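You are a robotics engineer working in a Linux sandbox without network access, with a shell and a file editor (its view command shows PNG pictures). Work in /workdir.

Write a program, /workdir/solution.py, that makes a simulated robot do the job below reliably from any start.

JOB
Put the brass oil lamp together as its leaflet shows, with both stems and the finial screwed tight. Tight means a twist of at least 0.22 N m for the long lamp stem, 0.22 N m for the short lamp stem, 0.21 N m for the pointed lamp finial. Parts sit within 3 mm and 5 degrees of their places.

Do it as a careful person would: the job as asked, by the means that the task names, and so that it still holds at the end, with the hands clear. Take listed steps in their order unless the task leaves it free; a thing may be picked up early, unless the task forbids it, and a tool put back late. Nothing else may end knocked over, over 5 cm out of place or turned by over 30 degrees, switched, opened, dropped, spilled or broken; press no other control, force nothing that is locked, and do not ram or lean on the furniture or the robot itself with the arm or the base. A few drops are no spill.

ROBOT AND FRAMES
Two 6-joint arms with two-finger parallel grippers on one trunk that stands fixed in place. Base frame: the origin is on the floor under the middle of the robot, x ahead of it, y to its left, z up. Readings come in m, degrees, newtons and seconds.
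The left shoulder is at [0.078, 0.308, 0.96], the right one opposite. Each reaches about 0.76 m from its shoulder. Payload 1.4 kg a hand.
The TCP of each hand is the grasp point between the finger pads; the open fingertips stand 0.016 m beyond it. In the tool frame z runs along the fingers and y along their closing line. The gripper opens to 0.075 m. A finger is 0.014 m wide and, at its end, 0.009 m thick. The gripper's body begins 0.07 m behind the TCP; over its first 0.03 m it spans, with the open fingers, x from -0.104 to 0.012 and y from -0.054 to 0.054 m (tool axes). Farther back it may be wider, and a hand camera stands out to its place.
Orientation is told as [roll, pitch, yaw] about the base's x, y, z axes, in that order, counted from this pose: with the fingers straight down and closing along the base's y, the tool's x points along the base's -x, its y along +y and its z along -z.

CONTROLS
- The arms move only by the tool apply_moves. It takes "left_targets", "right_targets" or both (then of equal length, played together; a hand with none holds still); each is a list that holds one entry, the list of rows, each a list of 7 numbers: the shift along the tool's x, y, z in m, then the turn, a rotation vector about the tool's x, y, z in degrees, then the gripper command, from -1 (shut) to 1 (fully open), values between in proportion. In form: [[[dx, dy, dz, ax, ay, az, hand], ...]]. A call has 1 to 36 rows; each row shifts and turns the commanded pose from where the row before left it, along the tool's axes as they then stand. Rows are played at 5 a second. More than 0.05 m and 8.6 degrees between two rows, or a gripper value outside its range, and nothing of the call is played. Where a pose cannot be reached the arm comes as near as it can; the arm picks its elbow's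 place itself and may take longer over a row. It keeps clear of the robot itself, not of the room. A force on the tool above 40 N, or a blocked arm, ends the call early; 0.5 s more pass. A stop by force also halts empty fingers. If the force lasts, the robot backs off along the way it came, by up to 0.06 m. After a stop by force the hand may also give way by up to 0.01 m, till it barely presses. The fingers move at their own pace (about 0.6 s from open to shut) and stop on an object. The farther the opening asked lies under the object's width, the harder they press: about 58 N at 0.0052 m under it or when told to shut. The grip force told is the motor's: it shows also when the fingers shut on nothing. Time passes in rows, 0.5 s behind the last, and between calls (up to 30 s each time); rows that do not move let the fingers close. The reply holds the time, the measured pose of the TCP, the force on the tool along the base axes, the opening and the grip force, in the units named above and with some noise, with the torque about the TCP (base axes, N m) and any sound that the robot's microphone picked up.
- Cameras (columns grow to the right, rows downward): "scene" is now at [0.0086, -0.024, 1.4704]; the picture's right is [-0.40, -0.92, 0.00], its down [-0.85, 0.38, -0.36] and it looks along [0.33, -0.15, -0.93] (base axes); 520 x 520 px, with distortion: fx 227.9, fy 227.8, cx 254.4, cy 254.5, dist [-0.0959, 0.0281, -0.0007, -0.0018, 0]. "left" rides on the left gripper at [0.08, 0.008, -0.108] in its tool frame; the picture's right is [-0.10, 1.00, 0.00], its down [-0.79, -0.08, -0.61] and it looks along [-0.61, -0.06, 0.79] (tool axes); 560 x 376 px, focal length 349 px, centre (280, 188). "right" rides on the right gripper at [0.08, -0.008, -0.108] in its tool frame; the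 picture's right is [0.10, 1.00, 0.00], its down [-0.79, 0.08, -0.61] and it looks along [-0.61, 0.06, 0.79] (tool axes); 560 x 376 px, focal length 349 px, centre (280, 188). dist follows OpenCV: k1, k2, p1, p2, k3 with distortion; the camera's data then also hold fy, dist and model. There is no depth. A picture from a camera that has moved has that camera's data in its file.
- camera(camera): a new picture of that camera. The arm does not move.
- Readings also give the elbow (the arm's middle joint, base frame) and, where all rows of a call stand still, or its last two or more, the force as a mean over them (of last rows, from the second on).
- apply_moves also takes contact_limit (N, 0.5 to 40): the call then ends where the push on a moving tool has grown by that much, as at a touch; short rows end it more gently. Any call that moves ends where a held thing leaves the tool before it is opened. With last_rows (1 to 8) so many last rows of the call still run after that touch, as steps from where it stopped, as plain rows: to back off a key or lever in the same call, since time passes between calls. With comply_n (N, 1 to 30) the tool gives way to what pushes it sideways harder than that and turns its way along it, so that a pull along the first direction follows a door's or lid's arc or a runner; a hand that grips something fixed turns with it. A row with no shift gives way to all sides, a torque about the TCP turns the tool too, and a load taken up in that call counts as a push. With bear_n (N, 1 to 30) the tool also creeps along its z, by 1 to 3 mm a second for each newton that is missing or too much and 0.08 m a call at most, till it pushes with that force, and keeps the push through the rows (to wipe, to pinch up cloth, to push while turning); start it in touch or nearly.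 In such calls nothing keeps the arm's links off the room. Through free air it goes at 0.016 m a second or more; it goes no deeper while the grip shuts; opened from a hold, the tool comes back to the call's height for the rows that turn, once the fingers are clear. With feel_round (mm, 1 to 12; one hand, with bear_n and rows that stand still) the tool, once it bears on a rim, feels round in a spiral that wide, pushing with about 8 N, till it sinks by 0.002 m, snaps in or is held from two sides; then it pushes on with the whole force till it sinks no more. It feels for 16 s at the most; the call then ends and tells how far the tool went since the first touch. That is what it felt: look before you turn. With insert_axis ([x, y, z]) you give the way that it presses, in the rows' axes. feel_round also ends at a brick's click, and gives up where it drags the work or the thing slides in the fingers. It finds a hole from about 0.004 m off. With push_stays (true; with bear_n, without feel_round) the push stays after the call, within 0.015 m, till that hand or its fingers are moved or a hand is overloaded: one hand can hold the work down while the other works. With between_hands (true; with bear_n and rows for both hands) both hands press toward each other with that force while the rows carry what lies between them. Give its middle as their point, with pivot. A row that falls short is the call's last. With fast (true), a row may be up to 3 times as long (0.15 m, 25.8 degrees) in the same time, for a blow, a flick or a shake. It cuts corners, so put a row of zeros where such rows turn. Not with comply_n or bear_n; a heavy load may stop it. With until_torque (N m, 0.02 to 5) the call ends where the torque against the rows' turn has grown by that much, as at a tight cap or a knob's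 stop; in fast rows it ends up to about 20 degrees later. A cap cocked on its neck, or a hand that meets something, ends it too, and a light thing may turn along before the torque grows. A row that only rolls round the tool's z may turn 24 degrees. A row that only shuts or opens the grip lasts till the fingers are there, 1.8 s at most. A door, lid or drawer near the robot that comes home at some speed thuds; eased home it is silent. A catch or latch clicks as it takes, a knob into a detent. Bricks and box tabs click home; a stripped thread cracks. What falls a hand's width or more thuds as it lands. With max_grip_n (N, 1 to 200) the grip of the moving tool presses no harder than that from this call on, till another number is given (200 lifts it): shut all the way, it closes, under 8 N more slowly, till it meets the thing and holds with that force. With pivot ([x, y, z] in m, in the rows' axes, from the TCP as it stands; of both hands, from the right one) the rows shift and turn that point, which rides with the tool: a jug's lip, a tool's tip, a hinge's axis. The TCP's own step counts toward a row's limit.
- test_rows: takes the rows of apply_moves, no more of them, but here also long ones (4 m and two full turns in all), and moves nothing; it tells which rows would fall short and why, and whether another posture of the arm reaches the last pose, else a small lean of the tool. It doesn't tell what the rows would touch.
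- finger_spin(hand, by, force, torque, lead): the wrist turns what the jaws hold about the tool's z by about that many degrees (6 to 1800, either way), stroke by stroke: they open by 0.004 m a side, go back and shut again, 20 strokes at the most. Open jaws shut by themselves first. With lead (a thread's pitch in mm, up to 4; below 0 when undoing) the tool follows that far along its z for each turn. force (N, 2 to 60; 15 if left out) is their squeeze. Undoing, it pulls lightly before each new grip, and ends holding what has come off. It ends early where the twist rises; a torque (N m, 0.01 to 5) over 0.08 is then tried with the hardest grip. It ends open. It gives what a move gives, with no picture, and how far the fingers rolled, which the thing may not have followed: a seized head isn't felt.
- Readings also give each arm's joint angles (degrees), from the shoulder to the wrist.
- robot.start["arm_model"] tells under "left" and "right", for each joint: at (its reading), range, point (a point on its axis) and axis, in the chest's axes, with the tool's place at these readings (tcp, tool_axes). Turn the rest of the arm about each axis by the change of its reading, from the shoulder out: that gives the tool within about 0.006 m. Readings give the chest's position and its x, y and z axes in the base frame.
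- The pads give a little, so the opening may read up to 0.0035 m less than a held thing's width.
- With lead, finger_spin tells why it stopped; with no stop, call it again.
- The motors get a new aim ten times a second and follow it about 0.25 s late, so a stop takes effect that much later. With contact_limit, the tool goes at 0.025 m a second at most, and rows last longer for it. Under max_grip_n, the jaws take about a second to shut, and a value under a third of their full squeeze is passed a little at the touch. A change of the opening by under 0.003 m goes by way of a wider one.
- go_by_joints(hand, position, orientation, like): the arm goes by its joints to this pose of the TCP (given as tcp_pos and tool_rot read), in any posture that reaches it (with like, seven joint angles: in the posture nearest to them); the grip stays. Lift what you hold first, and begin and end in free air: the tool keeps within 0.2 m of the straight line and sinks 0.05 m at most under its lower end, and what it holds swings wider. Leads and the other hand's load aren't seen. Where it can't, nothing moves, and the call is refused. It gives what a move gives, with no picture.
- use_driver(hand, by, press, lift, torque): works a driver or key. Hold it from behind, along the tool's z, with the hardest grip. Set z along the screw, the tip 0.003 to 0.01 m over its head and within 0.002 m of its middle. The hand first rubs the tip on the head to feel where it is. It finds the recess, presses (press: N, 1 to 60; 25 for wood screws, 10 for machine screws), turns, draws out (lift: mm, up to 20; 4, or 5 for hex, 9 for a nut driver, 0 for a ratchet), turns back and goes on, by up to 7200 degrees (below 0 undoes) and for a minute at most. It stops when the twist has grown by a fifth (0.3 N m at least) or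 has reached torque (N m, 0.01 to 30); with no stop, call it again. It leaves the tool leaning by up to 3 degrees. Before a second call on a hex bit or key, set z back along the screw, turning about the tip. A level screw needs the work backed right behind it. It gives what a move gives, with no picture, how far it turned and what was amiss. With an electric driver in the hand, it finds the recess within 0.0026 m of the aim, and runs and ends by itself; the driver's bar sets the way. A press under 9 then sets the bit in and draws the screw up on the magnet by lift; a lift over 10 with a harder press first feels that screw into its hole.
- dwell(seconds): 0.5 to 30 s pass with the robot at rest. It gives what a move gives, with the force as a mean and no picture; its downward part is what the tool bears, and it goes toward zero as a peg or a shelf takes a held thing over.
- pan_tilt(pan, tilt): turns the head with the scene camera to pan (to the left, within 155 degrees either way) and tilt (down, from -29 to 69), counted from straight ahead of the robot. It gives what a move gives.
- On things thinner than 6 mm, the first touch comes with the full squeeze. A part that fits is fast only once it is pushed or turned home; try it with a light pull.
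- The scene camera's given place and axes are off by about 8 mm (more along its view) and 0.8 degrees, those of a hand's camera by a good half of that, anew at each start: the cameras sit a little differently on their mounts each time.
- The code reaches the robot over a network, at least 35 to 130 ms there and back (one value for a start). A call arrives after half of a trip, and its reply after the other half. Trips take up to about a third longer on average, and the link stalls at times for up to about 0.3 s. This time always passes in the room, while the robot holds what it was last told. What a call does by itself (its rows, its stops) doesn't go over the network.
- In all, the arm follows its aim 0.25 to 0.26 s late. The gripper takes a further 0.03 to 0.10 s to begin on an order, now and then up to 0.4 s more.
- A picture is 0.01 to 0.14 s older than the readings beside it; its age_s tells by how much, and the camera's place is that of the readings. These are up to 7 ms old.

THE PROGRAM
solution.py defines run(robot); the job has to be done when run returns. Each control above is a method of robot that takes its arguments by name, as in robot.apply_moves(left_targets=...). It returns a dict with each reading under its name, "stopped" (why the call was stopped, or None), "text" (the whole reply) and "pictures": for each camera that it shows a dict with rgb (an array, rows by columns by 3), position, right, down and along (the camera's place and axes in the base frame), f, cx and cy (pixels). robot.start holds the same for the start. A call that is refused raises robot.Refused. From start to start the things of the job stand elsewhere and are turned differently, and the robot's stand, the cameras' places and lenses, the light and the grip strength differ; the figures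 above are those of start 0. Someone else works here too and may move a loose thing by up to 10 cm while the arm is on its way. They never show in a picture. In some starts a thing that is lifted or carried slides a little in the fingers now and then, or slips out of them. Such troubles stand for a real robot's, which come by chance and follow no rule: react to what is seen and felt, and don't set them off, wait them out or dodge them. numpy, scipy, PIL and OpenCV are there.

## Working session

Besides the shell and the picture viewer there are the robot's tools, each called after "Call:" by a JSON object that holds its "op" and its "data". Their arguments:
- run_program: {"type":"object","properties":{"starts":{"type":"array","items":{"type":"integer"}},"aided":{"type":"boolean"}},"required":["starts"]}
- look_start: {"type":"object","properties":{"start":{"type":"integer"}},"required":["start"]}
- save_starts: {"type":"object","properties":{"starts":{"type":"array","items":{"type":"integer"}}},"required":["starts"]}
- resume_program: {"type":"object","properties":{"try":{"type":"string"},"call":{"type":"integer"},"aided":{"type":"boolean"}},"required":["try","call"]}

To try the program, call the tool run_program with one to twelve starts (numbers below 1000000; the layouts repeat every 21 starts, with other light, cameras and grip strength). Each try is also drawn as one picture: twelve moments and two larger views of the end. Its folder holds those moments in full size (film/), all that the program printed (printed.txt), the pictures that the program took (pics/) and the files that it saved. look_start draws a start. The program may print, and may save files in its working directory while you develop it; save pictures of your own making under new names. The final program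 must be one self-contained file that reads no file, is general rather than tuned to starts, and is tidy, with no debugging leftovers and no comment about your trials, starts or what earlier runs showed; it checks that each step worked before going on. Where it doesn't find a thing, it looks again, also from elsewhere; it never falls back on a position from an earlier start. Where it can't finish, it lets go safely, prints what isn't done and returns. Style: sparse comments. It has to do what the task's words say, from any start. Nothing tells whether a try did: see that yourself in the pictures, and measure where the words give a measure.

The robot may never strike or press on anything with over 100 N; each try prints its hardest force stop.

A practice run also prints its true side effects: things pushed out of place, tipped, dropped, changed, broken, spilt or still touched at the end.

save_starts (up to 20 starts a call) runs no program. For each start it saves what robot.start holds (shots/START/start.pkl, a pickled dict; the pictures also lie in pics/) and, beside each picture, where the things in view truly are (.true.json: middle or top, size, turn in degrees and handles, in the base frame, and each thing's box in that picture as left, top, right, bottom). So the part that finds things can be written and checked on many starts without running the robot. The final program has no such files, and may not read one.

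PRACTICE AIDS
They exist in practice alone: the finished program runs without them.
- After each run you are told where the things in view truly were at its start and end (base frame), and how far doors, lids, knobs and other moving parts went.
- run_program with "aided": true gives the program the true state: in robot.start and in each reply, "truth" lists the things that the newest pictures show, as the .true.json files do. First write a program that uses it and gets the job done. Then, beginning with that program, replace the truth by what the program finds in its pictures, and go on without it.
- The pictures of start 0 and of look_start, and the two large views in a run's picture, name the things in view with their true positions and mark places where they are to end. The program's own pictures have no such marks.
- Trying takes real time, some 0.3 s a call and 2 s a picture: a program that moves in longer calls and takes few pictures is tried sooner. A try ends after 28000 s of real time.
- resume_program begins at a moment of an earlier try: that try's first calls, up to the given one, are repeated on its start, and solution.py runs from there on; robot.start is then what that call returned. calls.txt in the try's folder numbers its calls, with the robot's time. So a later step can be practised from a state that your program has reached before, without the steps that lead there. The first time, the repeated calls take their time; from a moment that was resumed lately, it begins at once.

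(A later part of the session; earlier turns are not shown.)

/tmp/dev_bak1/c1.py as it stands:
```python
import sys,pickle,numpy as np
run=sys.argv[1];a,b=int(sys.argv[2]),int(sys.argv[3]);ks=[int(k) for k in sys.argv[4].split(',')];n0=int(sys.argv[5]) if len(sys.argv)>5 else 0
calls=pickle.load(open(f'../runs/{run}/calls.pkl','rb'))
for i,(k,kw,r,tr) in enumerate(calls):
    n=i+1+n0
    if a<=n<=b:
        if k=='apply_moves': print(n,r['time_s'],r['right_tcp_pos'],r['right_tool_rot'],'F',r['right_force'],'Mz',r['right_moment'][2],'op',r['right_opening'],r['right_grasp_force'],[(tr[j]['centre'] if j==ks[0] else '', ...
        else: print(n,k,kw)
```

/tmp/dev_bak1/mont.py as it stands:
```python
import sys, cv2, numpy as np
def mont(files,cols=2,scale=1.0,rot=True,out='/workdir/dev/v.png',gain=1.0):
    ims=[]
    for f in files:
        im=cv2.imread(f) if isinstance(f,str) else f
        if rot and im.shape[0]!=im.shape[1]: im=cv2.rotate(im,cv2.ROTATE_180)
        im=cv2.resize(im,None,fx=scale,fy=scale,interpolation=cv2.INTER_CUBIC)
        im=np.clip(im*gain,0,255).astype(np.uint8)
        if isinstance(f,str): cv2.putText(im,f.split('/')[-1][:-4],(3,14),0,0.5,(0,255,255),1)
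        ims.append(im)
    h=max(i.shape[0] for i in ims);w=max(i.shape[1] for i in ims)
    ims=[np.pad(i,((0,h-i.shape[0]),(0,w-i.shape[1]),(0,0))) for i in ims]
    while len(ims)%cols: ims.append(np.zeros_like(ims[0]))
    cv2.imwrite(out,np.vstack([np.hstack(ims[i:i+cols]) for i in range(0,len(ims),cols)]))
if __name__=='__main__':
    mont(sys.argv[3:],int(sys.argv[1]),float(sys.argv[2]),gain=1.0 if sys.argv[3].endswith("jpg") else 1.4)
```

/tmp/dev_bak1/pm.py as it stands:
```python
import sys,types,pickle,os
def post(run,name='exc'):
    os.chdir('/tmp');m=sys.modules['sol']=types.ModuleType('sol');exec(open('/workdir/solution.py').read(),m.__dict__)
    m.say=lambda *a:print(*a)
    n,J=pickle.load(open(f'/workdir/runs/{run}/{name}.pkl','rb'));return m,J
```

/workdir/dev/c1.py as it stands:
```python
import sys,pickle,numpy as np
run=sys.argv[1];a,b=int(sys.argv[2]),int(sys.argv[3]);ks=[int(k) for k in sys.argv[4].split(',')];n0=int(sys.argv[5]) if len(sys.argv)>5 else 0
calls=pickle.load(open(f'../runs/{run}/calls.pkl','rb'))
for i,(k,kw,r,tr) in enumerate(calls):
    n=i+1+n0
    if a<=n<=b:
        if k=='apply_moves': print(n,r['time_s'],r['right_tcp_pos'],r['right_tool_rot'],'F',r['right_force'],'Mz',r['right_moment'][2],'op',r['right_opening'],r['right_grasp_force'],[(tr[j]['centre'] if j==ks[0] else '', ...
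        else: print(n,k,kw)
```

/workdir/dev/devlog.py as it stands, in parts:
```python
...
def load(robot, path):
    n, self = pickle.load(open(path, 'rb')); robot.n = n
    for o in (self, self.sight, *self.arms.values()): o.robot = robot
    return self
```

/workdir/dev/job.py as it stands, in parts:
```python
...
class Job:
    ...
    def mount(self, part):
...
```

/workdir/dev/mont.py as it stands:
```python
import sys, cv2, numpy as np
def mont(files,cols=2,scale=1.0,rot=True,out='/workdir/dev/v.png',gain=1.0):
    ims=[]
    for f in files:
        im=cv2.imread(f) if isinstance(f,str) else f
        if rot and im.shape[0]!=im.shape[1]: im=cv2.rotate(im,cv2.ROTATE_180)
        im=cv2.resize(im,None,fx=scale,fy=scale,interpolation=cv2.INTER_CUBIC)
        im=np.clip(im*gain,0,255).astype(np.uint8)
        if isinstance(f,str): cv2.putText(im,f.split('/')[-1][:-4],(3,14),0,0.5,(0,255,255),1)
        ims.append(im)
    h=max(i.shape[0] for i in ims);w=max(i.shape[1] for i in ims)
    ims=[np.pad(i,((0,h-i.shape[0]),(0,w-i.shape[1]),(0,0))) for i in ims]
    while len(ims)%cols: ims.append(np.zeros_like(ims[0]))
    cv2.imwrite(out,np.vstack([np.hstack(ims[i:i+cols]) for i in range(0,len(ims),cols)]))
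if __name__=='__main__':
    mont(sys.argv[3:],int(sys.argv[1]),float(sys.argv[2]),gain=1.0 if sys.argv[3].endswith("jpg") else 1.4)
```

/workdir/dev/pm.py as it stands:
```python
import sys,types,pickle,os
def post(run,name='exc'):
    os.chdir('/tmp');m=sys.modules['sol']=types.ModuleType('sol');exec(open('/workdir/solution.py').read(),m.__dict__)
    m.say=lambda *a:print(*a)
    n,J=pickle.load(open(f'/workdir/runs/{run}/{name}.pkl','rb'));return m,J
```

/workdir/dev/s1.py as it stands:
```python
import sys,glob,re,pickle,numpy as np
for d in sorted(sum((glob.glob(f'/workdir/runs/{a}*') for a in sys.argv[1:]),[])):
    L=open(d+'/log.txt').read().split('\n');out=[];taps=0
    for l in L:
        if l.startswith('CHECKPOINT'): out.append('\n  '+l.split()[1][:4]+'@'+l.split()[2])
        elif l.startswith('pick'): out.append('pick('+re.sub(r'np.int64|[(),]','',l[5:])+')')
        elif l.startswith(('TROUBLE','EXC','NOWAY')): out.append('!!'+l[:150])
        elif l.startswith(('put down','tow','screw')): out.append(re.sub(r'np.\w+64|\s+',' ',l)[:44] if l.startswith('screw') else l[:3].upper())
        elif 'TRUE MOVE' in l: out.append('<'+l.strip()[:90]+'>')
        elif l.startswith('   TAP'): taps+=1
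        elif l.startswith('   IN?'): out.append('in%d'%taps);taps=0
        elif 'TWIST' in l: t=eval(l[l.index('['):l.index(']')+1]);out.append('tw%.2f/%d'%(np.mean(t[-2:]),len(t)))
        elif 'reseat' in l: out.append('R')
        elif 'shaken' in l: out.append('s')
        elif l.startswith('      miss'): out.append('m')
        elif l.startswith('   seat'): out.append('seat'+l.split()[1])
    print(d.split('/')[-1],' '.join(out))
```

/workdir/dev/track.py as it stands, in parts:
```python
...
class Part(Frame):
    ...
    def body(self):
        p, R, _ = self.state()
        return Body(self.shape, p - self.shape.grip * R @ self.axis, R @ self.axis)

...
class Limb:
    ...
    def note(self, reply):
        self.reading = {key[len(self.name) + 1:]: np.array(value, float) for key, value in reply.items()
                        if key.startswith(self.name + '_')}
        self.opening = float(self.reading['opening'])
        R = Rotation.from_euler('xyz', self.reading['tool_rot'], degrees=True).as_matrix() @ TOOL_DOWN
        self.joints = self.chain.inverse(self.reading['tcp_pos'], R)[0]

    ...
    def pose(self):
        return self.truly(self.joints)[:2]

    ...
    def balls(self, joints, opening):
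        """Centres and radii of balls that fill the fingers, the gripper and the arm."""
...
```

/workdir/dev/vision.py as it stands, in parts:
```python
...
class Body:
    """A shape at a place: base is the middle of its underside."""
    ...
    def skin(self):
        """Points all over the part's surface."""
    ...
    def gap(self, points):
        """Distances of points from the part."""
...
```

Call:
{"op": "run_program", "data": {"starts": [1,4,5,11,15,18], "aided": true}}

```text
start 1: the program ran to its end; ended at 987 s after 537 calls; force stops 0; side effects: none; picture: runs/026_start1/film.png
truly, at the start (base frame, m): lamp foot middle [0.491, -0.172, 0.773], turned 48.0 degrees; round drip dish middle [0.726, -0.169, 0.744], turned -42.0 degrees; ribbed lamp bead middle [0.605, -0.008, 0.745], turned 180.0 degrees; spouted oil dish middle [0.608, -0.314, 0.745], turned 56.0 degrees; long lamp stem middle [0.332, -0.028, 0.79], turned 131.0 degrees; short lamp stem middle [0.506, 0.046, 0.777], turned -4.0 degrees; pointed lamp finial middle [0.391, 0.013, 0.762], turned -16.0 degrees; red sweet box tuck flap middle [0.341, 0.419, 0.731], turned to -0.0 degrees (shut 90.0, open 0.0); red sweet box left lid wing middle [0.206, 0.434, 0.731], turned to 0.0 degrees (shut 90.0, open 0.0); red sweet box lid middle [0.28, 0.358, 0.731], turned to -0.0 degrees (shut 90.0, open 0.0); red sweet box back wall middle [0.217, 0.295, 0.731], turned to -0.0 degrees (shut 90.0, open 0.0); red sweet box right lid wing middle [0.356, 0.283, 0.731], turned to 0.0 degrees (shut 90.0, open 0.0); red sweet box right back ear middle [0.298, 0.211, 0.731], turned to 0.0 degrees (shut 90.0, open 0.0); red sweet box middle [0.152, 0.23, 0.731], turned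 -45.0 degrees; red sweet box right outer wall middle [0.241, 0.141, 0.731], turned to -0.0 degrees (shut 90.0, open 0.0); fennel candy box middle [-0.007, 0.552, 0.739], turned -40.0 degrees
truly, at the end (base frame, m): lamp foot middle [0.491, -0.172, 0.773], turned 47.0 degrees; round drip dish middle [0.491, -0.172, 0.79], turned -35.0 degrees; ribbed lamp bead middle [0.491, -0.172, 0.897], turned 168.0 degrees; spouted oil dish middle [0.495, -0.173, 0.979], turned 72.0 degrees; long lamp stem middle [0.491, -0.172, 0.864], turned -92.0 degrees; short lamp stem middle [0.491, -0.172, 0.959], turned 138.0 degrees; pointed lamp finial middle [0.491, -0.172, 1.026], turned -64.0 degrees; red sweet box left lid wing middle [0.206, 0.434, 0.731], turned to 0.0 degrees (shut 90.0, open 0.0); leaflet middle [0.094, 0.738, 0.863], turned -45.0 degrees; fennel candy box middle [-0.007, 0.552, 0.739], turned -40.0 degrees; red sweet box lid middle [0.28, 0.358, 0.731], turned to -0.0 degrees (shut 90.0, open 0.0); red sweet box tuck flap middle [0.341, 0.419, 0.731], turned to -0.0 degrees (shut 90.0, open 0.0); red sweet box back wall middle [0.217, 0.295, 0.731], turned to -0.0 degrees (shut 90.0, open 0.0); coconut fudge bar middle [-0.078, 0.481, 0.738], turned -44.0 degrees; red sweet box middle [0.152, 0.23, 0.731], turned -45.0 degrees; red sweet box right lid wing middle [0.356, 0.283, 0.731], turned to 0.0 degrees (shut 90.0, open 0.0)
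truly, parts that move: red sweet box tuck flap turns from 90 (shut) to 0 (open) degrees: -0 at the start, -0 to -0 on the way, -0 at the end; red sweet box left lid wing turns from 90 (shut) to 0 (open) degrees: 0 at the start, 0 to 0 on the way, 0 at the end; red sweet box lid turns from 90 (shut) to 0 (open) degrees: -0 at the start, -0 to -0 on the way, -0 at the end; red sweet box back wall turns from 90 (shut) to 0 (open) degrees: -0 at the start, -0 to -0 on the way, -0 at the end; red sweet box right lid wing turns from 90 (shut) to 0 (open) degrees: 0 at the start, 0 to 0 on the way, 0 at the end; red sweet box right back ear turns from 90 (shut) to 0 (open) degrees: 0 at the start, 0 to 0 on the way, 0 at the end; red sweet box right outer wall turns from 90 (shut) to 0 (open) degrees: -0 at the start, -0 to -0 on the way, -0 at the end; red sweet box right inner wall turns from 90 (shut) to 0 (open) degrees: 0 at the start, 0 to 0 on the way, 0 at the end
DONE t=986

start 4: the program ran to its end; ended at 971 s after 532 calls; force stops 0; side effects: none; picture: runs/026_start4/film.png
truly, at the start (base frame, m): lamp foot middle [0.493, -0.2, 0.773], turned 108.0 degrees; round drip dish middle [0.745, -0.214, 0.744], turned -122.0 degrees; ribbed lamp bead middle [0.642, -0.108, 0.745], turned -170.0 degrees; spouted oil dish middle [0.614, -0.328, 0.745], turned -19.0 degrees; long lamp stem middle [0.39, 0.08, 0.79], turned 121.0 degrees; short lamp stem middle [0.461, 0.061, 0.777], turned 175.0 degrees; pointed lamp finial middle [0.483, -0.033, 0.762], turned 119.0 degrees; red sweet box tuck flap middle [0.341, 0.419, 0.731], turned to -0.0 degrees (shut 90.0, open 0.0); red sweet box lid middle [0.28, 0.358, 0.731], turned to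 -0.0 degrees (shut 90.0, open 0.0); red sweet box left lid wing middle [0.206, 0.434, 0.731], turned to 0.0 degrees (shut 90.0, open 0.0); red sweet box back wall middle [0.217, 0.295, 0.731], turned to -0.0 degrees (shut 90.0, open 0.0); red sweet box right lid wing middle [0.356, 0.283, 0.731], turned to 0.0 degrees (shut 90.0, open 0.0); red sweet box right back ear middle [0.298, 0.211, 0.731], turned to 0.0 degrees (shut 90.0, open 0.0); red sweet box middle [0.152, 0.23, 0.731], turned -45.0 degrees; red sweet box right outer wall middle [0.241, 0.141, 0.731], turned to -0.0 degrees (shut 90.0, open 0.0); red sweet box right wall top middle [0.266, 0.115, 0.731], turned to 0.0 degrees (shut 90.0, open 0.0)
truly, at the end (base frame, m): lamp foot middle [0.493, -0.2, 0.773], turned 108.0 degrees; round drip dish middle [0.493, -0.199, 0.79], turned -113.0 degrees; ribbed lamp bead middle [0.494, -0.2, 0.897], turned 176.0 degrees; spouted oil dish middle [0.493, -0.204, 0.979], turned -8.0 degrees; long lamp stem middle [0.493, -0.2, 0.864], turned -114.0 degrees; short lamp stem middle [0.493, -0.2, 0.959], turned -53.0 degrees; pointed lamp finial middle [0.493, -0.2, 1.026], turned 72.0 degrees; red sweet box left lid wing middle [0.206, 0.434, 0.731], turned to 0.0 degrees (shut 90.0, open 0.0); red sweet box lid middle [0.28, 0.358, 0.731], turned to -0.0 degrees (shut 90.0, open 0.0); red sweet box tuck flap middle [0.341, 0.419, 0.731], turned to -0.0 degrees (shut 90.0, open 0.0); leaflet middle [0.095, 0.738, 0.863], turned -45.0 degrees; fennel candy box middle [-0.007, 0.552, 0.739], turned -40.0 degrees; red sweet box back wall middle [0.217, 0.295, 0.731], turned to -0.0 degrees (shut 90.0, open 0.0); coconut fudge bar middle [-0.078, 0.481, 0.738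], turned -44.0 degrees; red sweet box middle [0.152, 0.23, 0.731], turned -45.0 degrees; red sweet box right lid wing middle [0.356, 0.283, 0.731], turned to 0.0 degrees (shut 90.0, open 0.0)
truly, parts that move: red sweet box tuck flap turns from 90 (shut) to 0 (open) degrees: -0 at the start, -0 to -0 on the way, -0 at the end; red sweet box lid turns from 90 (shut) to 0 (open) degrees: -0 at the start, -0 to -0 on the way, -0 at the end; red sweet box left lid wing turns from 90 (shut) to 0 (open) degrees: 0 at the start, 0 to 0 on the way, 0 at the end; red sweet box back wall turns from 90 (shut) to 0 (open) degrees: -0 at the start, -0 to -0 on the way, -0 at the end; red sweet box right lid wing turns from 90 (shut) to 0 (open) degrees: 0 at the start, 0 to 0 on the way, 0 at the end; red sweet box right back ear turns from 90 (shut) to 0 (open) degrees: 0 at the start, 0 to 0 on the way, 0 at the end; red sweet box right outer wall turns from 90 (shut) to 0 (open) degrees: -0 at the start, -0 to -0 on the way, -0 at the end; red sweet box right wall top turns from 90 (shut) to 0 (open) degrees: 0 at the start, 0 to 0 on the way, 0 at the end
trouble: drip dish the drip dish has been moved
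DONE t=971

start 5: the program ran to its end; ended at 1011 s after 540 calls; force stops 0; side effects: none; picture: runs/026_start5/film.png
truly, at the start (base frame, m): lamp foot middle [0.467, -0.174, 0.773], turned -124.0 degrees; round drip dish middle [0.632, -0.098, 0.744], turned -39.0 degrees; ribbed lamp bead middle [0.463, 0.127, 0.745], turned -98.0 degrees; spouted oil dish middle [0.56, -0.306, 0.745], turned -48.0 degrees; long lamp stem middle [0.339, -0.134, 0.79], turned -125.0 degrees; short lamp stem middle [0.453, -0.016, 0.777], turned 73.0 degrees; pointed lamp finial middle [0.538, 0.005, 0.762], turned -133.0 degrees; red sweet box tuck flap middle [0.306, 0.454, 0.731], turned to -0.0 degrees (shut 90.0, open 0.0); red sweet box lid middle [0.245, 0.393, 0.731], turned to -0.0 degrees (shut 90.0, open 0.0); red sweet box right lid wing middle [0.32, 0.319, 0.731], turned to 0.0 degrees (shut 90.0, open 0.0); red sweet box left lid wing middle [0.17, 0.469, 0.731], turned to 0.0 degrees (shut 90.0, open 0.0); red sweet box back wall middle [0.181, 0.33, 0.731], turned to -0.0 degrees (shut 90.0, open 0.0); red sweet box right back ear middle [0.263, 0.247, 0.731], turned to 0.0 degrees (shut 90.0, open 0.0); red sweet box middle [0.117, 0.265, 0.731], turned -45.0 degrees; red sweet box right outer wall middle [0.206, 0.176, 0.731], turned to -0.0 degrees (shut 90.0, open 0.0); red sweet box right wall top middle [0.231, 0.151, 0.731], turned to 0.0 degrees (shut 90.0, open 0.0)
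truly, at the end (base frame, m): lamp foot middle [0.466, -0.174, 0.773], turned -126.0 degrees; round drip dish middle [0.465, -0.174, 0.79], turned -41.0 degrees; ribbed lamp bead middle [0.466, -0.173, 0.897], turned -127.0 degrees; spouted oil dish middle [0.464, -0.177, 0.979], turned -33.0 degrees; long lamp stem middle [0.466, -0.174, 0.864], turned 19.0 degrees; short lamp stem middle [0.466, -0.174, 0.959], turned -148.0 degrees; pointed lamp finial middle [0.466, -0.174, 1.026], turned -177.0 degrees; red sweet box left lid wing middle [0.17, 0.469, 0.731], turned to 0.0 degrees (shut 90.0, open 0.0); red sweet box lid middle [0.245, 0.393, 0.731], turned to -0.0 degrees (shut 90.0, open 0.0); red sweet box tuck flap middle [0.306, 0.454, 0.731], turned to -0.0 degrees (shut 90.0, open 0.0); red sweet box back wall middle [0.181, 0.33, 0.731], turned to -0.0 degrees (shut 90.0, open 0.0); red sweet box right lid wing middle [0.32, 0.319, 0.731], turned to 0.0 degrees (shut 90.0, open 0.0); red sweet box middle [0.117, 0.265, 0.731], turned -45.0 degrees; fennel candy box middle [-0.042, 0.587, 0.739], turned -40.0 degrees; red sweet box right back ear middle [0.263, 0.247, 0.731], turned to 0.0 degrees (shut 90.0, open 0.0); leaflet middle [0.059, 0.773, 0.863], turned -45.0 degrees
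truly, parts that move: red sweet box tuck flap turns from 90 (shut) to 0 (open) degrees: -0 at the start, -0 to -0 on the way, -0 at the end; red sweet box lid turns from 90 (shut) to 0 (open) degrees: -0 at the start, -0 to -0 on the way, -0 at the end; red sweet box right lid wing turns from 90 (shut) to 0 (open) degrees: 0 at the start, 0 to 0 on the way, 0 at the end; red sweet box left lid wing turns from 90 (shut) to 0 (open) degrees: 0 at the start, 0 to 0 on the way, 0 at the end; red sweet box back wall turns from 90 (shut) to 0 (open) degrees: -0 at the start, -0 to -0 on the way, -0 at the end; red sweet box right back ear turns from 90 (shut) to 0 (open) degrees: 0 at the start, 0 to 0 on the way, 0 at the end; red sweet box right outer wall turns from 90 (shut) to 0 (open) degrees: -0 at the start, -0 to -0 on the way, -0 at the end; red sweet box right wall top turns from 90 (shut) to 0 (open) degrees: 0 at the start, 0 to 0 on the way, 0 at the end
trouble: finial the arm fell short
DONE t=1011

start 11: the program ran to its end; ended at 1114 s after 620 calls; force stops 0; side effects: none; picture: runs/026_start11/film.png
truly, at the start (base frame, m): lamp foot middle [0.459, -0.011, 0.773], turned -179.0 degrees; round drip dish middle [0.732, -0.054, 0.744], turned -46.0 degrees; ribbed lamp bead middle [0.362, 0.094, 0.745], turned 30.0 degrees; spouted oil dish middle [0.638, -0.168, 0.745], turned -148.0 degrees; long lamp stem middle [0.503, 0.208, 0.79], turned -178.0 degrees; short lamp stem middle [0.583, 0.125, 0.777], turned -22.0 degrees; pointed lamp finial middle [0.512, -0.157, 0.762], turned -39.0 degrees; red sweet box right inner wall middle [0.291, 0.232, 0.731], turned to 0.0 degrees (shut 90.0, open 0.0); red sweet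 box right wall top middle [0.266, 0.257, 0.731], turned to 0.0 degrees (shut 90.0, open 0.0); red sweet box right outer wall middle [0.241, 0.282, 0.731], turned to -0.0 degrees (shut 90.0, open 0.0); red sweet box right back ear middle [0.298, 0.353, 0.731], turned to 0.0 degrees (shut 90.0, open 0.0); red sweet box right front ear middle [0.17, 0.225, 0.731], turned to -0.0 degrees (shut 90.0, open 0.0); red sweet box right lid wing middle [0.356, 0.425, 0.731], turned to 0.0 degrees (shut 90.0, open 0.0); red sweet box middle [0.152, 0.371, 0.731], turned -45.0 degrees; red sweet box back wall middle [0.217, 0.436, 0.731], turned to -0.0 degrees (shut 90.0, open 0.0); leaflet middle [0.719, 0.237, 0.863], turned -47.0 degrees
truly, at the end (base frame, m): lamp foot middle [0.458, -0.011, 0.773], turned -179.0 degrees; round drip dish middle [0.458, -0.011, 0.79], turned -37.0 degrees; ribbed lamp bead middle [0.458, -0.011, 0.897], turned 23.0 degrees; spouted oil dish middle [0.454, -0.008, 0.979], turned -125.0 degrees; long lamp stem middle [0.458, -0.011, 0.864], turned -44.0 degrees; short lamp stem middle [0.458, -0.011, 0.959], turned 103.0 degrees; pointed lamp finial middle [0.458, -0.011, 1.026], turned -85.0 degrees; red sweet box back wall middle [0.217, 0.436, 0.731], turned to -0.0 degrees (shut 90.0, open 0.0); red sweet box left back ear middle [0.134, 0.517, 0.731], turned to 0.0 degrees (shut 90.0, open 0.0); red sweet box left lid wing middle [0.206, 0.575, 0.731], turned to 0.0 degrees (shut 90.0, open 0.0); red sweet box lid middle [0.28, 0.5, 0.731], turned to -0.0 degrees (shut 90.0, open 0.0); red sweet box middle [0.152, 0.371, 0.731], turned -45.0 degrees; red sweet box tuck flap middle [0.341, 0.56, 0.731], turned to -0.0 degrees (shut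 90.0, open 0.0); red sweet box right back ear middle [0.298, 0.353, 0.731], turned to 0.0 degrees (shut 90.0, open 0.0); red sweet box left inner wall middle [0.013, 0.511, 0.731], turned to 0.0 degrees (shut 90.0, open 0.0); red sweet box right lid wing middle [0.356, 0.425, 0.731], turned to 0.0 degrees (shut 90.0, open 0.0)
truly, parts that move: red sweet box right inner wall turns from 90 (shut) to 0 (open) degrees: 0 at the start, 0 to 0 on the way, 0 at the end; red sweet box right wall top turns from 90 (shut) to 0 (open) degrees: 0 at the start, 0 to 0 on the way, 0 at the end; red sweet box right outer wall turns from 90 (shut) to 0 (open) degrees: -0 at the start, -0 to -0 on the way, -0 at the end; red sweet box right back ear turns from 90 (shut) to 0 (open) degrees: 0 at the start, 0 to 0 on the way, 0 at the end; red sweet box right front ear turns from 90 (shut) to 0 (open) degrees: -0 at the start, -0 to -0 on the way, -0 at the end; red sweet box right lid wing turns from 90 (shut) to 0 (open) degrees: 0 at the start, 0 to 0 on the way, 0 at the end; red sweet box back wall turns from 90 (shut) to 0 (open) degrees: -0 at the start, -0 to -0 on the way, -0 at the end; red sweet box left back ear turns from 90 (shut) to 0 (open) degrees: 0 at the start, 0 to 0 on the way, 0 at the end
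trouble: drip dish the drip dish has been moved
DONE t=751

start 15: the program ran to its end; ended at 176 s after 94 calls; force stops 0; side effects: bl drip is still touched; picture: runs/026_start15/film.png
truly, at the start (base frame, m): lamp foot middle [0.554, -0.174, 0.773], turned 70.0 degrees; round drip dish middle [0.779, -0.136, 0.744], turned -44.0 degrees; ribbed lamp bead middle [0.372, -0.032, 0.745], turned 54.0 degrees; spouted oil dish middle [0.713, -0.29, 0.745], turned -35.0 degrees; long lamp stem middle [0.438, 0.087, 0.79], turned -92.0 degrees; short lamp stem middle [0.708, -0.033, 0.777], turned -72.0 degrees; pointed lamp finial middle [0.466, -0.053, 0.762], turned 121.0 degrees; red sweet box right inner wall middle [0.327, 0.126, 0.731], turned to 0.0 degrees (shut 90.0, open 0.0); red sweet box right front ear middle [0.206, 0.119, 0.731], turned to -0.0 degrees (shut 90.0, open 0.0); red sweet box right wall top middle [0.302, 0.151, 0.731], turned to 0.0 degrees (shut 90.0, open 0.0); red sweet box right outer wall middle [0.276, 0.176, 0.731], turned to -0.0 degrees (shut 90.0, open 0.0); red sweet box right back ear middle [0.333, 0.247, 0.731], turned to 0.0 degrees (shut 90.0, open 0.0); red sweet box front wall middle [0.123, 0.201, 0.731], turned to 0.0 degrees (shut 90.0, open 0.0); red sweet box middle [0.187, 0.265, 0.731], turned -45.0 degrees; red sweet box back wall middle [0.252, 0.33, 0.731], turned to -0.0 degrees (shut 90.0, open 0.0); red sweet box right lid wing middle [0.391, 0.319, 0.731], turned to 0.0 degrees (shut 90.0, open 0.0)
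truly, at the end (base frame, m): lamp foot middle [0.487, -0.187, 0.773], turned 59.0 degrees; round drip dish middle [0.657, -0.138, 0.777], turned -18.0 degrees; ribbed lamp bead middle [0.372, -0.032, 0.745], turned 54.0 degrees; long lamp stem middle [0.438, 0.087, 0.79], turned -92.0 degrees; short lamp stem middle [0.708, -0.033, 0.777], turned -72.0 degrees; pointed lamp finial middle [0.466, -0.053, 0.762], turned 121.0 degrees; red sweet box left lid wing middle [0.241, 0.469, 0.731], turned to 0.0 degrees (shut 90.0, open 0.0); red sweet box left back ear middle [0.169, 0.411, 0.731], turned to 0.0 degrees (shut 90.0, open 0.0); leaflet middle [0.809, 0.095, 0.863], turned -45.0 degrees; red sweet box lid middle [0.316, 0.393, 0.731], turned to -0.0 degrees (shut 90.0, open 0.0); red sweet box back wall middle [0.252, 0.33, 0.731], turned to -0.0 degrees (shut 90.0, open 0.0); fennel candy box middle [0.028, 0.587, 0.739], turned -40.0 degrees; red sweet box tuck flap middle [0.377, 0.454, 0.731], turned to -0.0 degrees (shut 90.0, open 0.0); red sweet box middle [0.187, 0.265, 0.731], turned -45.0 degrees; coconut fudge bar middle [-0.042, 0.516, 0.738], turned -44.0 degrees; leaflet middle [0.13, 0.773, 0.863], turned -45.0 degrees
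truly, parts that move: red sweet box right inner wall turns from 90 (shut) to 0 (open) degrees: 0 at the start, 0 to 0 on the way, 0 at the end; red sweet box right front ear turns from 90 (shut) to 0 (open) degrees: -0 at the start, -0 to -0 on the way, -0 at the end; red sweet box right wall top turns from 90 (shut) to 0 (open) degrees: 0 at the start, 0 to 0 on the way, 0 at the end; red sweet box right outer wall turns from 90 (shut) to 0 (open) degrees: -0 at the start, -0 to -0 on the way, -0 at the end; red sweet box right back ear turns from 90 (shut) to 0 (open) degrees: 0 at the start, 0 to 0 on the way, 0 at the end; red sweet box front wall turns from 90 (shut) to 0 (open) degrees: 0 at the start, 0 to 0 on the way, 0 at the end; red sweet box back wall turns from 90 (shut) to 0 (open) degrees: -0 at the start, -0 to -0 on the way, -0 at the end; red sweet box right lid wing turns from 90 (shut) to 0 (open) degrees: 0 at the start, 0 to 0 on the way, 0 at the end
trouble: drip dish the drip dish does not look as it should
trouble: drip dish the drip dish has been moved
trouble: drip dish the drip dish has been moved
trouble: drip dish the drip dish has slipped
trouble: drip dish the drip dish has slipped
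trouble: drip dish the drip dish has slipped
trouble: drip dish the drip dish has slipped
trouble: drip dish the drip dish has slipped
trouble: drip dish the drip dish has slipped
trouble: drip dish the drip dish has slipped
EXC Trouble('the drip dish has slipped')

start 18: the program ran to its end; ended at 507 s after 308 calls; force stops 2, the hardest at 56 N; side effects: bl short is still touched; picture: runs/026_start18/film.png
truly, at the start (base frame, m): lamp foot middle [0.416, 0.135, 0.773], turned 41.0 degrees; round drip dish middle [0.65, -0.126, 0.744], turned -37.0 degrees; ribbed lamp bead middle [0.555, -0.034, 0.745], turned 133.0 degrees; spouted oil dish middle [0.546, -0.261, 0.745], turned 48.0 degrees; long lamp stem middle [0.381, -0.002, 0.79], turned 108.0 degrees; short lamp stem middle [0.515, 0.044, 0.777], turned -56.0 degrees; pointed lamp finial middle [0.423, -0.061, 0.762], turned 0.0 degrees; red sweet box right inner wall middle [0.221, 0.161, 0.731], turned to 0.0 degrees (shut 90.0, open 0.0); red sweet box right back ear middle [0.227, 0.282, 0.731], turned to 0.0 degrees (shut 90.0, open 0.0); red sweet box right wall top middle [0.196, 0.186, 0.731], turned to 0.0 degrees (shut 90.0, open 0.0); red sweet box right lid wing middle [0.285, 0.354, 0.731], turned to 0.0 degrees (shut 90.0, open 0.0); red sweet box right outer wall middle [0.17, 0.211, 0.731], turned to -0.0 degrees (shut 90.0, open 0.0); leaflet middle [0.651, 0.173, 0.863], turned -42.0 degrees; red sweet box back wall middle [0.146, 0.365, 0.731], turned to -0.0 degrees (shut 90.0, open 0.0); red sweet box lid middle [0.21, 0.429, 0.731], turned to -0.0 degrees (shut 90.0, open 0.0); red sweet box tuck flap middle [0.27, 0.49, 0.731], turned to -0.0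 degrees (shut 90.0, open 0.0)
truly, at the end (base frame, m): lamp foot middle [0.416, 0.135, 0.773], turned 41.0 degrees; round drip dish middle [0.416, 0.134, 0.79], turned -5.0 degrees; ribbed lamp bead middle [0.416, 0.135, 0.897], turned 156.0 degrees; spouted oil dish middle [0.546, -0.261, 0.745], turned 48.0 degrees; long lamp stem middle [0.416, 0.135, 0.864], turned -80.0 degrees; short lamp stem middle [0.235, 0.021, 0.818], turned -133.0 degrees; pointed lamp finial middle [0.423, -0.061, 0.762], turned 0.0 degrees; red sweet box right inner wall middle [0.221, 0.161, 0.731], turned to 0.0 degrees (shut 90.0, open 0.0); red sweet box right wall top middle [0.196, 0.186, 0.731], turned to 0.0 degrees (shut 90.0, open 0.0); red sweet box right outer wall middle [0.17, 0.211, 0.731], turned to -0.0 degrees (shut 90.0, open 0.0); red sweet box left lid wing middle [0.135, 0.504, 0.731], turned to 0.0 degrees (shut 90.0, open 0.0); red sweet box lid middle [0.21, 0.429, 0.731], turned to -0.0 degrees (shut 90.0, open 0.0); red sweet box tuck flap middle [0.27, 0.49, 0.731], turned to -0.0 degrees (shut 90.0, open 0.0); red sweet box back wall middle [0.146, 0.365, 0.731], turned to -0.0 degrees (shut 90.0, open 0.0); red sweet box right back ear middle [0.227, 0.282, 0.731], turned to 0.0 degrees (shut 90.0, open 0.0); red sweet box right lid wing middle [0.285, 0.354, 0.731], turned to 0.0 degrees (shut 90.0, open 0.0)
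truly, parts that move: red sweet box right inner wall turns from 90 (shut) to 0 (open) degrees: 0 at the start, 0 to 0 on the way, 0 at the end; red sweet box right back ear turns from 90 (shut) to 0 (open) degrees: 0 at the start, 0 to 0 on the way, 0 at the end; red sweet box right wall top turns from 90 (shut) to 0 (open) degrees: 0 at the start, 0 to 0 on the way, 0 at the end; red sweet box right lid wing turns from 90 (shut) to 0 (open) degrees: 0 at the start, 0 to 0 on the way, 0 at the end; red sweet box right outer wall turns from 90 (shut) to 0 (open) degrees: -0 at the start, -0 to -0 on the way, -0 at the end; red sweet box back wall turns from 90 (shut) to 0 (open) degrees: -0 at the start, -0 to -0 on the way, -0 at the end; red sweet box lid turns from 90 (shut) to 0 (open) degrees: -0 at the start, -0 to -0 on the way, -0 at the end; red sweet box tuck flap turns from 90 (shut) to 0 (open) degrees: -0 at the start, -0 to -0 on the way, -0 at the end
trouble: drip dish the drip dish has been moved
trouble: short stem the short stem has slipped
trouble: short stem the arm fell short
trouble: short stem the arm fell short
trouble: short stem stopped in row 21 (right hand): the force on the tool passed its limit
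trouble: short stem stopped in row 4 (right hand): the force on the tool passed its limit 
trouble: short stem stopped in row 1 (right hand): the arm was blocked (hand on the robot'
trouble: short stem the arm fell short
trouble: short stem the arm fell short
trouble: short stem the arm fell short
trouble: short stem the arm fell short
EXC NoWay('the arm fell short')
```

```bash
cd /workdir/dev; python3 s1.py 026 027 028 029 030 031
```

```text
026_start1 
  drip@19 pick(drip dish right 0 45) in1 seat-0.2 
  long@45 pick(long stem right 0 25) in2 screw right 35 82.7762027467892 -47.22379725 tw0.43/7 seat-0.5 
  bead@150 pick(bead right 0 30) in1 seat0.2 
  shor@176 pick(short stem right 0 25) in1 screw right 35 77.92256560965039 -42.0774343 tw0.40/6 seat-0.2 
  oil@293 pick(oil dish right 0 25) in7 seat0.6 
  fini@331 pick(finial right 0 25) in1 screw right 45 72.62083413395612 -37.3791658 tw0.41/15 seat0.2
026_start11 
  drip@19 TOW <[30] TRUE MOVE round drip dish [0.732, -0.054, 0.744] [0.722, -0.055, 0.744] 0> pick(drip dish right 0 50) m !!TROUBLE the drip dish has been moved TOW <[54] TRUE MOVE round drip dish [0.722, -0.055, 0.744] [0.701, -0.045, 0.744] 0> pick(drip dish right 0 50) m R in16 seat-0.0 
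  long@120 pick(long stem left 0 25) in5 screw left 35 26.66260748006691 -103.3373925 tw0.45/5 seat-0.8 
  bead@256 pick(bead left 0 25) in1 seat-1.0 
  shor@282 pick(short stem left 0 25) in1 screw right 40 96.83596396756411 -23.1640360 tw0.46/7 seat-1.3 
  oil@417 pick(oil dish right 0 30) in1 seat-0.4 
  fini@444 pick(finial left 30 45) !!NOWAY [70.1 32.6] 340 [[ 58.3 -11.2  99.4  78.8  -0.7   4.7] s in1 screw left 50 16.962033580404587 -93.0379664 tw0.41/12 seat-0.5
026_start15 
  drip@19 TOW <[32] TRUE MOVE lamp foot [0.554, -0.174, 0.773] [0.523, -0.182, 0.773] 0> <[32] TRUE MOVE round drip dish [0.778, -0.137, 0.744] [0.739, -0.143, 0.744] 0> m pick(drip dish right 5 55) !!TROUBLE the drip dish does not look as it should pick(drip dish right 5 55) m m !!TROUBLE the drip dish has been moved m pick(drip dish right 5 55) m m !!TROUBLE the drip dish has been moved <[61] TRUE MOVE lamp foot [0.513, -0.185, 0.773] [0.487, -0.187, 0.773] 0> m pick(drip dish right 0 55) s <[75] TRUE MOVE round drip dish [0.739, -0.142, 0.744] [0.721, -0.146, 0.749] 6> m m R m R !!TROUBLE the drip dish has slipped PUT m m R m R !!TROUBLE the drip dish has slipped PUT m m R m R !!TROUBLE the drip dish has slipped PUT m m R m R !!TROUBLE the drip dish has slipped PUT m m R m R !!TROUBLE the drip dish has slipped PUT m m R m R !!TROUBLE the drip dish has slipped PUT m m R m R !!TROUBLE the drip dish has slipped !!EXC Trouble('the drip dish has slipped') [('run', 1781), ('main', 1775), ('build', 1712), ('mount', 1706), ('mount', 1694), ('recover', 1684), ('unloa 
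  exc@94
026_start18 
  drip@19 pick(drip dish right 0 35) <[21] TRUE MOVE round drip dish [0.65, -0.126, 0.744] [0.695, -0.105, 0.744] 0> <[22] TRUE MOVE round drip dish [0.695, -0.105, 0.744] [0.702, -0.101, 0.744] 0> m m !!TROUBLE the drip dish has been moved pick(drip dish right 0 50) in1 seat-0.7 
  long@48 pick(long stem right 0 30) in1 screw right 40 105.44772118969529 -4.5522788 tw0.45/4 seat-0.4 
  bead@178 pick(bead right 0 35) in1 seat-0.1 
  shor@208 pick(short stem right -5 40) <[219] TRUE MOVE short lamp stem [0.516, 0.044, 0.777] [0.518, 0.031, 0.778] 0> m R m s R !!TROUBLE the short stem has slipped m pick(short stem right 0 70 180) !!TROUBLE the arm fell short pick(short stem right 0 70 180) !!TROUBLE the arm fell short pick(short stem right 0 70 180) PUT pick(short stem right 0 50 0) PUT !!TROUBLE stopped in row 21 (right hand): the force on the tool passed its limit at 55 N (the readings are from after the stop) (hand on the robot's bod PUT !!TROUBLE stopped in row 4 (right hand): the force on the tool passed its limit at 56 N (the readings are from after the stop) (hand on the robot's body PUT !!TROUBLE stopped in row 1 (right hand): the arm was blocked (hand on the robot's body); the commanded pose is now the measured one PUT !!TROUBLE the arm fell short PUT !!TROUBLE the arm fell short PUT !!TROUBLE the arm fell short PUT !!TROUBLE the arm fell short !!EXC NoWay('the arm fell short') [('run', 1781), ('main', 1775), ('build', 1712), ('mount', 1706), ('mount', 1694), ('recover', 1684), ('unload', 1677) 
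  exc@308
026_start4 
  drip@19 pick(drip dish right 0 45) m !!TROUBLE the drip dish has been moved pick(drip dish right 0 50) in1 seat-0.3 
  long@55 pick(long stem right 0 25) in1 screw right 35 77.66944664617566 -52.3305533 tw0.47/6 seat-0.5 
  bead@153 pick(bead right -5 30) in2 seat-0.1 
  shor@180 pick(short stem right 0 25) in2 screw right 35 77.33228812315309 -52.6677118 tw0.39/6 seat0.1 
  oil@296 pick(oil dish right 0 25) in2 seat1.2 
  fini@323 pick(finial right 0 25) in4 screw right 35 62.38083538136193 -37.6191646 tw0.39/9 seat-0.2
026_start5 
  drip@19 pick(drip dish right 0 30) in1 seat-0.7 
  long@44 pick(long stem right 0 25) in1 screw right 35 83.03343113155138 -46.9665688 tw0.42/7 seat-0.6 
  bead@153 pick(bead right 0 25) in1 seat-0.4 
  shor@179 pick(short stem right 0 25) in1 screw right 35 78.00817563366736 -41.9918243 tw0.40/6 seat-0.6 
  oil@295 pick(oil dish right 0 25) in1 seat0.6 
  fini@321 pick(finial right 0 25) in1 screw right 40 68.258841403799 -31.741158596 tw0.39/11 !!TROUBLE the arm fell short screw right 40 73.62663275102443 -36.3733672 tw0.39/4 seat-0.2
```

```bash
cd /workdir/runs/026_start15; sed -n 17,75p log.txt | cut -c1-190; python3 ../../dev/c1.py 026_start15 20 33 0,1 | cut -c1-220
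```

```text
CHECKPOINT drip 19
[20] look scene [0.8 0.1 0.4] [ 0.   0.1 -0.1] drip 0.92/69 long 0.76/38 bead 0.88/19 shor 0.76/13 oil  0.90/21 
[21] look scene [0.4 0.1 0.2] [-0.   0.1 -0.1] drip 0.92/69 long 0.81/37 bead 0.88/19 shor 0.71/13 oil  0.90/21 
tow [ 712.4 -157.3  746.5] [-78.  -17.8  -0. ] 17.890817064543945 54.999999999999986
[24] look right [ 1.9 -3.6 -0. ] [-0.2 -0.4 -0.4] drip 0.85/303 oil  0.67/63 
[26] look right [ 1.3 -4.1  0.2] [-0.  -0.1 -0.5] drip 0.82/297 oil  0.66/46 
[31] pressed t=79 tcp [ 719.4 -158.5  749.6] aim- [-2.6 -1.7 -7.4] [-0.2  0.6 -0. ] F [-7.6 -0.2  6.5] M [0.01, -0.07, -0.02] op 0.0 g 9.6
  [32] TRUE MOVE lamp foot [0.554, -0.174, 0.773] [0.523, -0.182, 0.773] 0
  [32] TRUE MOVE round drip dish [0.778, -0.137, 0.744] [0.739, -0.143, 0.744] 0
[32] towed t=83 tcp [ 648.5 -180.6  757.9] aim- [-15.5   1.2 -15.7] [-1.1  3.6  3.1] F [11.   4.6  0.6] M [-0.29, 0.61, -0.54] op 0.0 g 10.9
      miss [('lamp foot', array([  1.1, 171. ]), False)]
[34] look right [-5.1 -1.9  0.3] [ 0.1  0.2 -0.2] drip 0.79/275 shor 0.70/12 oil  0.76/55 
      drip dish mid [ 730.8 -147.1  743.5] tilt [-0. -0.] True true ([0.739, -0.143, 0.744], -44.0, 0)
[35] look scene [ 0.2 -0.1  0.1] [ 0.  -0.  -0.1] lamp 0.87/46 drip 0.92/65 long 0.81/36 bead 0.86/22 shor 0.90/28 fini 0.97/22 ['FRESH lamp foot']
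pick drip dish right 5 (np.int64(55),)
[38] look right [-0.  -3.4  1.4] [-0.1 -0.1 -0.4] drip 0.70/314 shor 0.77/170 oil  0.98/26 
[40] look right [-0.2 -4.6  0.9] [-0.1 -0.  -0.4] drip 0.48/499 shor 0.85/189 oil  0.73/29 
TROUBLE the drip dish does not look as it should
[42] look scene [-0.  -0.2  0. ] [ 0. -0.  0.] lamp 0.89/53 drip 0.95/41 long 0.81/36 bead 0.86/22 shor 0.85/28 fini 0.97/22 ['FRESH drip dish']
pick drip dish right 5 (np.int64(55),)
[45] look right [ 0.8 -0.7  0.7] [-0.1 -0.1 -0.1] drip 0.83/333 shor 0.77/172 oil  0.99/21 
[47] look right [ 0.4 -2.3  0.7] [-0.1 -0.  -0.2] drip 0.76/501 shor 0.85/196 oil  0.73/29 
      miss [('short stem', array([ 9.2, 75. ]), False), ('drip dish', array([ 13.1, 565. ]), False)]
      miss [('short stem', array([18.3, 90. ]), False)]
[49] look right [0. 0. 0.] [0. 0. 0.]  
TROUBLE the drip dish has been moved
      miss [('short stem', array([ 8.5, 27. ]), True)]
[51] look scene [-0.  -0.2  0.2] [0. 0. 0.] lamp 0.63/64 long 0.81/35 bead 0.90/22 fini 0.96/22 ['FRESH short stem']
[53] look scene [ 0.1  0.1 -0.1] [-0.  0.  0.] lamp 0.71/64 drip 0.91/82 long 0.80/36 bead 0.87/22 shor 0.85/28 oil  0.86/27 fini 0.98/22 ['FRESH drip dish', 'FRESH short stem']
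pick drip dish right 5 (np.int64(55),)
[56] look right [ 0.4 -0.6  0.4] [-0.1 -0.1 -0.1] drip 0.81/350 shor 0.78/168 oil  0.98/25 
[58] look right [ 0.4 -1.6  0.4] [-0.1 -0.  -0.2] drip 0.71/515 shor 0.85/191 oil  0.76/27 
      miss [('drip dish', array([ 15.5, 579. ]), False), ('short stem', array([  1., 120.]), False)]
      miss [('drip dish', array([  6.6, 512. ]), False)]
[60] look right [0. 0. 0.] [0. 0. 0.]  
TROUBLE the drip dish has been moved
  [61] TRUE MOVE lamp foot [0.513, -0.185, 0.773] [0.487, -0.187, 0.773] 0
      miss [('lamp foot', array([ 8.1, 53. ]), False)]
[62] look scene [ 0.  0. -0.] [-0.  0.  0.] lamp 0.77/64 drip 0.87/40 long 0.80/36 bead 0.88/22 shor 0.88/28 fini 0.97/22 ['FRESH lamp foot', 'FRESH drip dish', 'FRESH short stem']
pick drip dish right 0 (np.int64(55),)
[65] look right [-0.2 -1.1 -0.3] [-0.1  0.1 -0.1] drip 0.81/385 shor 0.78/178 oil  0.74/37 
[67] look right [-0.1 -0.5  0.4] [-0.1  0.1 -0. ] drip 0.70/504 shor 0.82/181 oil  0.63/31 
      shaken
[69] look right [ 9.8  1.3 14.8] [ 0.4 -2.9  0. ] drip 0.75/534 shor 0.84/77 
[74] shut t=139 tcp [ 735.4 -150.1  761.8] aim- [ -6.3  -1.5 -10.6] [-0.1  2.1  0. ] F [ 1.4 -0.2 10.8] M [-0.04, -0.06, 0.04] op 31.6 g 55.2
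      in hand [10.8  0.   2.8] lean 57.1 side -0.4 op 31.6
  [75] TRUE MOVE round drip dish [0.739, -0.142, 0.744] [0.721, -0.146, 0.749] 6
      miss [('drip dish', array([ 14.9, 615. ]), False)]
      miss [('drip dish', array([124.1, 373. ]), False)]
      reseat [-4.   5.3 19. ] 5.999886248920394 None
      miss [('drip dish', array([225.8, 583. ]), False)]
      reseat [0. 0. 0.] 0.0 None
[76] look right [ 1.2 -1.   1.5] [-0.2 -0.3  0.2] drip 0.39/583 shor 0.86/102 
      in hand [10.8  0.   2.8] lean 57.1 side -0.4 op 31.6
TROUBLE the drip dish has slipped
put down [ 650.  -150.   728.1] [0. 0. 1.] (np.int64(40), np.float64(0.0))
      miss [('drip dish', array([129.9, 597. ]), False)]
      miss [('drip dish', array([127.5, 409. ]), False)]
      reseat [-0.8 -5.1 19.4] 5.999886248920394 NoneTraceback (most recent call last):
  File "/workdir/runs/026_start15/../../dev/c1.py", line 3, in <module>
    calls=pickle.load(open(f'../runs/{run}/calls.pkl','rb'))
                      ~~~~^^^^^^^^^^^^^^^^^^^^^^^^^^^^^^^^^
FileNotFoundError: [Errno 2] No such file or directory: '../runs/026_start15/calls.pkl'
```

```bash
cd /workdir/dev; cat > g5.py <<'EOF'
from pm import *
import numpy as np, cv2
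run=sys.argv[1];m,J=post(run,sys.argv[2]);S=J.sight;arm=J.arms['right']
calls=pickle.load(open(f'/workdir/runs/{run}/calls.pkl','rb'))
t0=np.array(calls[19][3][0]['centre']);b0=J.foot.body().base;print(b0*1000,t0*1000)
for n in map(int,sys.argv[3].split(',')):
    r=calls[n-1][2]
    if 'right_tcp_pos' not in r: continue
    arm.note(r);c,rad=arm.balls(arm.joints,arm.opening);t=np.array(calls[n-1][3][0]['centre'])
    foot=m.Body(m.FOOT,b0+t-t0);g=foot.gap(c)-rad;k=g.argmin();p,R=arm.pose()
    sk=foot.skin();q=sk[np.linalg.norm(sk-c[-11],axis=1).argmin()]
    print(n,'foot',t*1000,'gap %.1f ball %d/%d'%(g[k]*1000,k,len(g)),'cam',(c[-11]-foot.base)*1000,'near in cam',(q-c[-11])@R@arm.mount[1]*1000,'F',r['right_force'],'table gap %.1f'%((c[-11,2]-S.table)*1000))
EOF
python3 g5.py 026_start15 drip 22,25,27,30,31,32,33,39,46,48,57,59,61,66,68,72,74,75; python3 - <<'EOF'
import cv2,sys
sys.path.insert(0,'/workdir/dev')
from mont import mont
a=cv2.imread('/workdir/shots/6/pics/000_scene.png')[150:290,100:310];b=cv2.imread('/workdir/shots/20/pics/000_scene.png')[130:270,220:430];c=cv2.imread('/workdir/shots/10/pics/000_scene.png')[150:290,200:410]
import glob
d=cv2.imread(sorted(glob.glob('/workdir/runs/026_start15/pics/*scene.png'))[4])[150:290,170:380]
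mont([a,b,c,d],2,3.6,rot=False,gain=1.8)
EOF
```

```text
[ 551.7 -172.6  729.6] [ 554. -174.  773.]
22 foot [ 554. -174.  773.] gap 146.5 ball 15/54 cam [-273.7   47.9  171.9] near in cam [-110.2  -66.8  236.3] F [1.0, 0.2, -0.8] table gap 171.9
25 foot [ 554. -174.  773.] gap 13.4 ball 43/54 cam [29.2 42.7 57.5] near in cam [-29.9   6.4 -15.1] F [-6.9, -0.7, 2.9] table gap 57.6
27 foot [ 554. -174.  773.] gap 11.6 ball 43/54 cam [32.6 43.7 49.6] near in cam [-28.1 -11.2  -6.7] F [-8.4, -0.7, 4.1] table gap 49.7
30 foot [ 554. -174.  773.] gap 10.6 ball 43/54 cam [31.9 44.7 48.7] near in cam [-28.   -9.8  -6.3] F [8.5, 0.3, -2.0] table gap 48.7
31 foot [ 554. -174.  773.] gap 8.2 ball 43/54 cam [33.1 44.9 45.9] near in cam [-24.  -13.3   6.3] F [-7.6, -0.2, 6.5] table gap 45.9
32 foot [ 523. -182.  773.] gap -3.6 ball 43/54 cam [-6.4 36.9 48.3] near in cam [-13.5   9.1   4.1] F [11.0, 4.6, 0.6] table gap 48.3
33 foot [ 518. -184.  773.] gap 9.6 ball 41/54 cam [-12.4  34.6  73.7] near in cam [-27.2 -11.4  13.7] F [5.0, 0.8, -3.9] table gap 73.7
39 foot [ 518. -184.  773.] gap 6.6 ball 43/54 cam [ 59.4 -17.   41.8] near in cam [  9.8 -21.3 -10.8] F [-11.9, -3.0, 3.2] table gap 41.8
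46 foot [ 518. -184.  773.] gap 7.4 ball 43/54 cam [ 61.8 -16.7  42.3] near in cam [ 10.5 -21.7 -13. ] F [-11.3, -2.6, 2.6] table gap 42.3
48 foot [ 518. -184.  773.] gap 6.4 ball 43/54 cam [87.5 -6.1 19.6] near in cam [ 14.9 -11.7 -18.2] F [5.0, 0.2, -0.3] table gap 19.6
57 foot [ 513. -185.  773.] gap 9.2 ball 43/54 cam [ 67.8 -14.8  40.8] near in cam [ 10.8 -19.9 -19.2] F [-11.6, -2.4, 3.2] table gap 40.9
59 foot [ 513. -185.  773.] gap 9.4 ball 43/54 cam [92.2 -5.  18.8] near in cam [ 15.5 -10.8 -23. ] F [9.7, 0.8, -3.1] table gap 18.8
61 foot [ 487. -187.  773.] gap 25.4 ball 43/54 cam [ 77.7 -19.   53.3] near in cam [ 19.6 -30.9 -27.8] F [-0.1, -0.3, -3.5] table gap 53.3
66 foot [ 487. -187.  773.] gap 23.0 ball 43/54 cam [89.   1.6 42.5] near in cam [  8.3 -34.5 -24.4] F [-10.4, -2.4, 2.6] table gap 42.5
68 foot [ 487. -187.  773.] gap 35.8 ball 43/54 cam [117.2   9.3  21.1] near in cam [  7.5 -11.9 -52.5] F [8.6, 2.0, -1.8] table gap 21.1
72 foot [ 487. -187.  773.] gap 33.0 ball 43/54 cam [116.4   7.1  11.9] near in cam [  8.6  -2.9 -50.6] F [5.4, 1.2, 7.9] table gap 11.9
74 foot [ 487. -187.  773.] gap 30.0 ball 43/54 cam [113.6   7.8  11.9] near in cam [  7.1  -3.6 -48.1] F [1.4, -0.2, 10.8] table gap 11.9
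75 foot [ 487. -187.  773.] gap 25.0 ball 43/54 cam [99.6  5.9 35. ] near in cam [  6.4 -30.1 -32.5] F [-2.3, -1.1, -0.5] table gap 35.0
```

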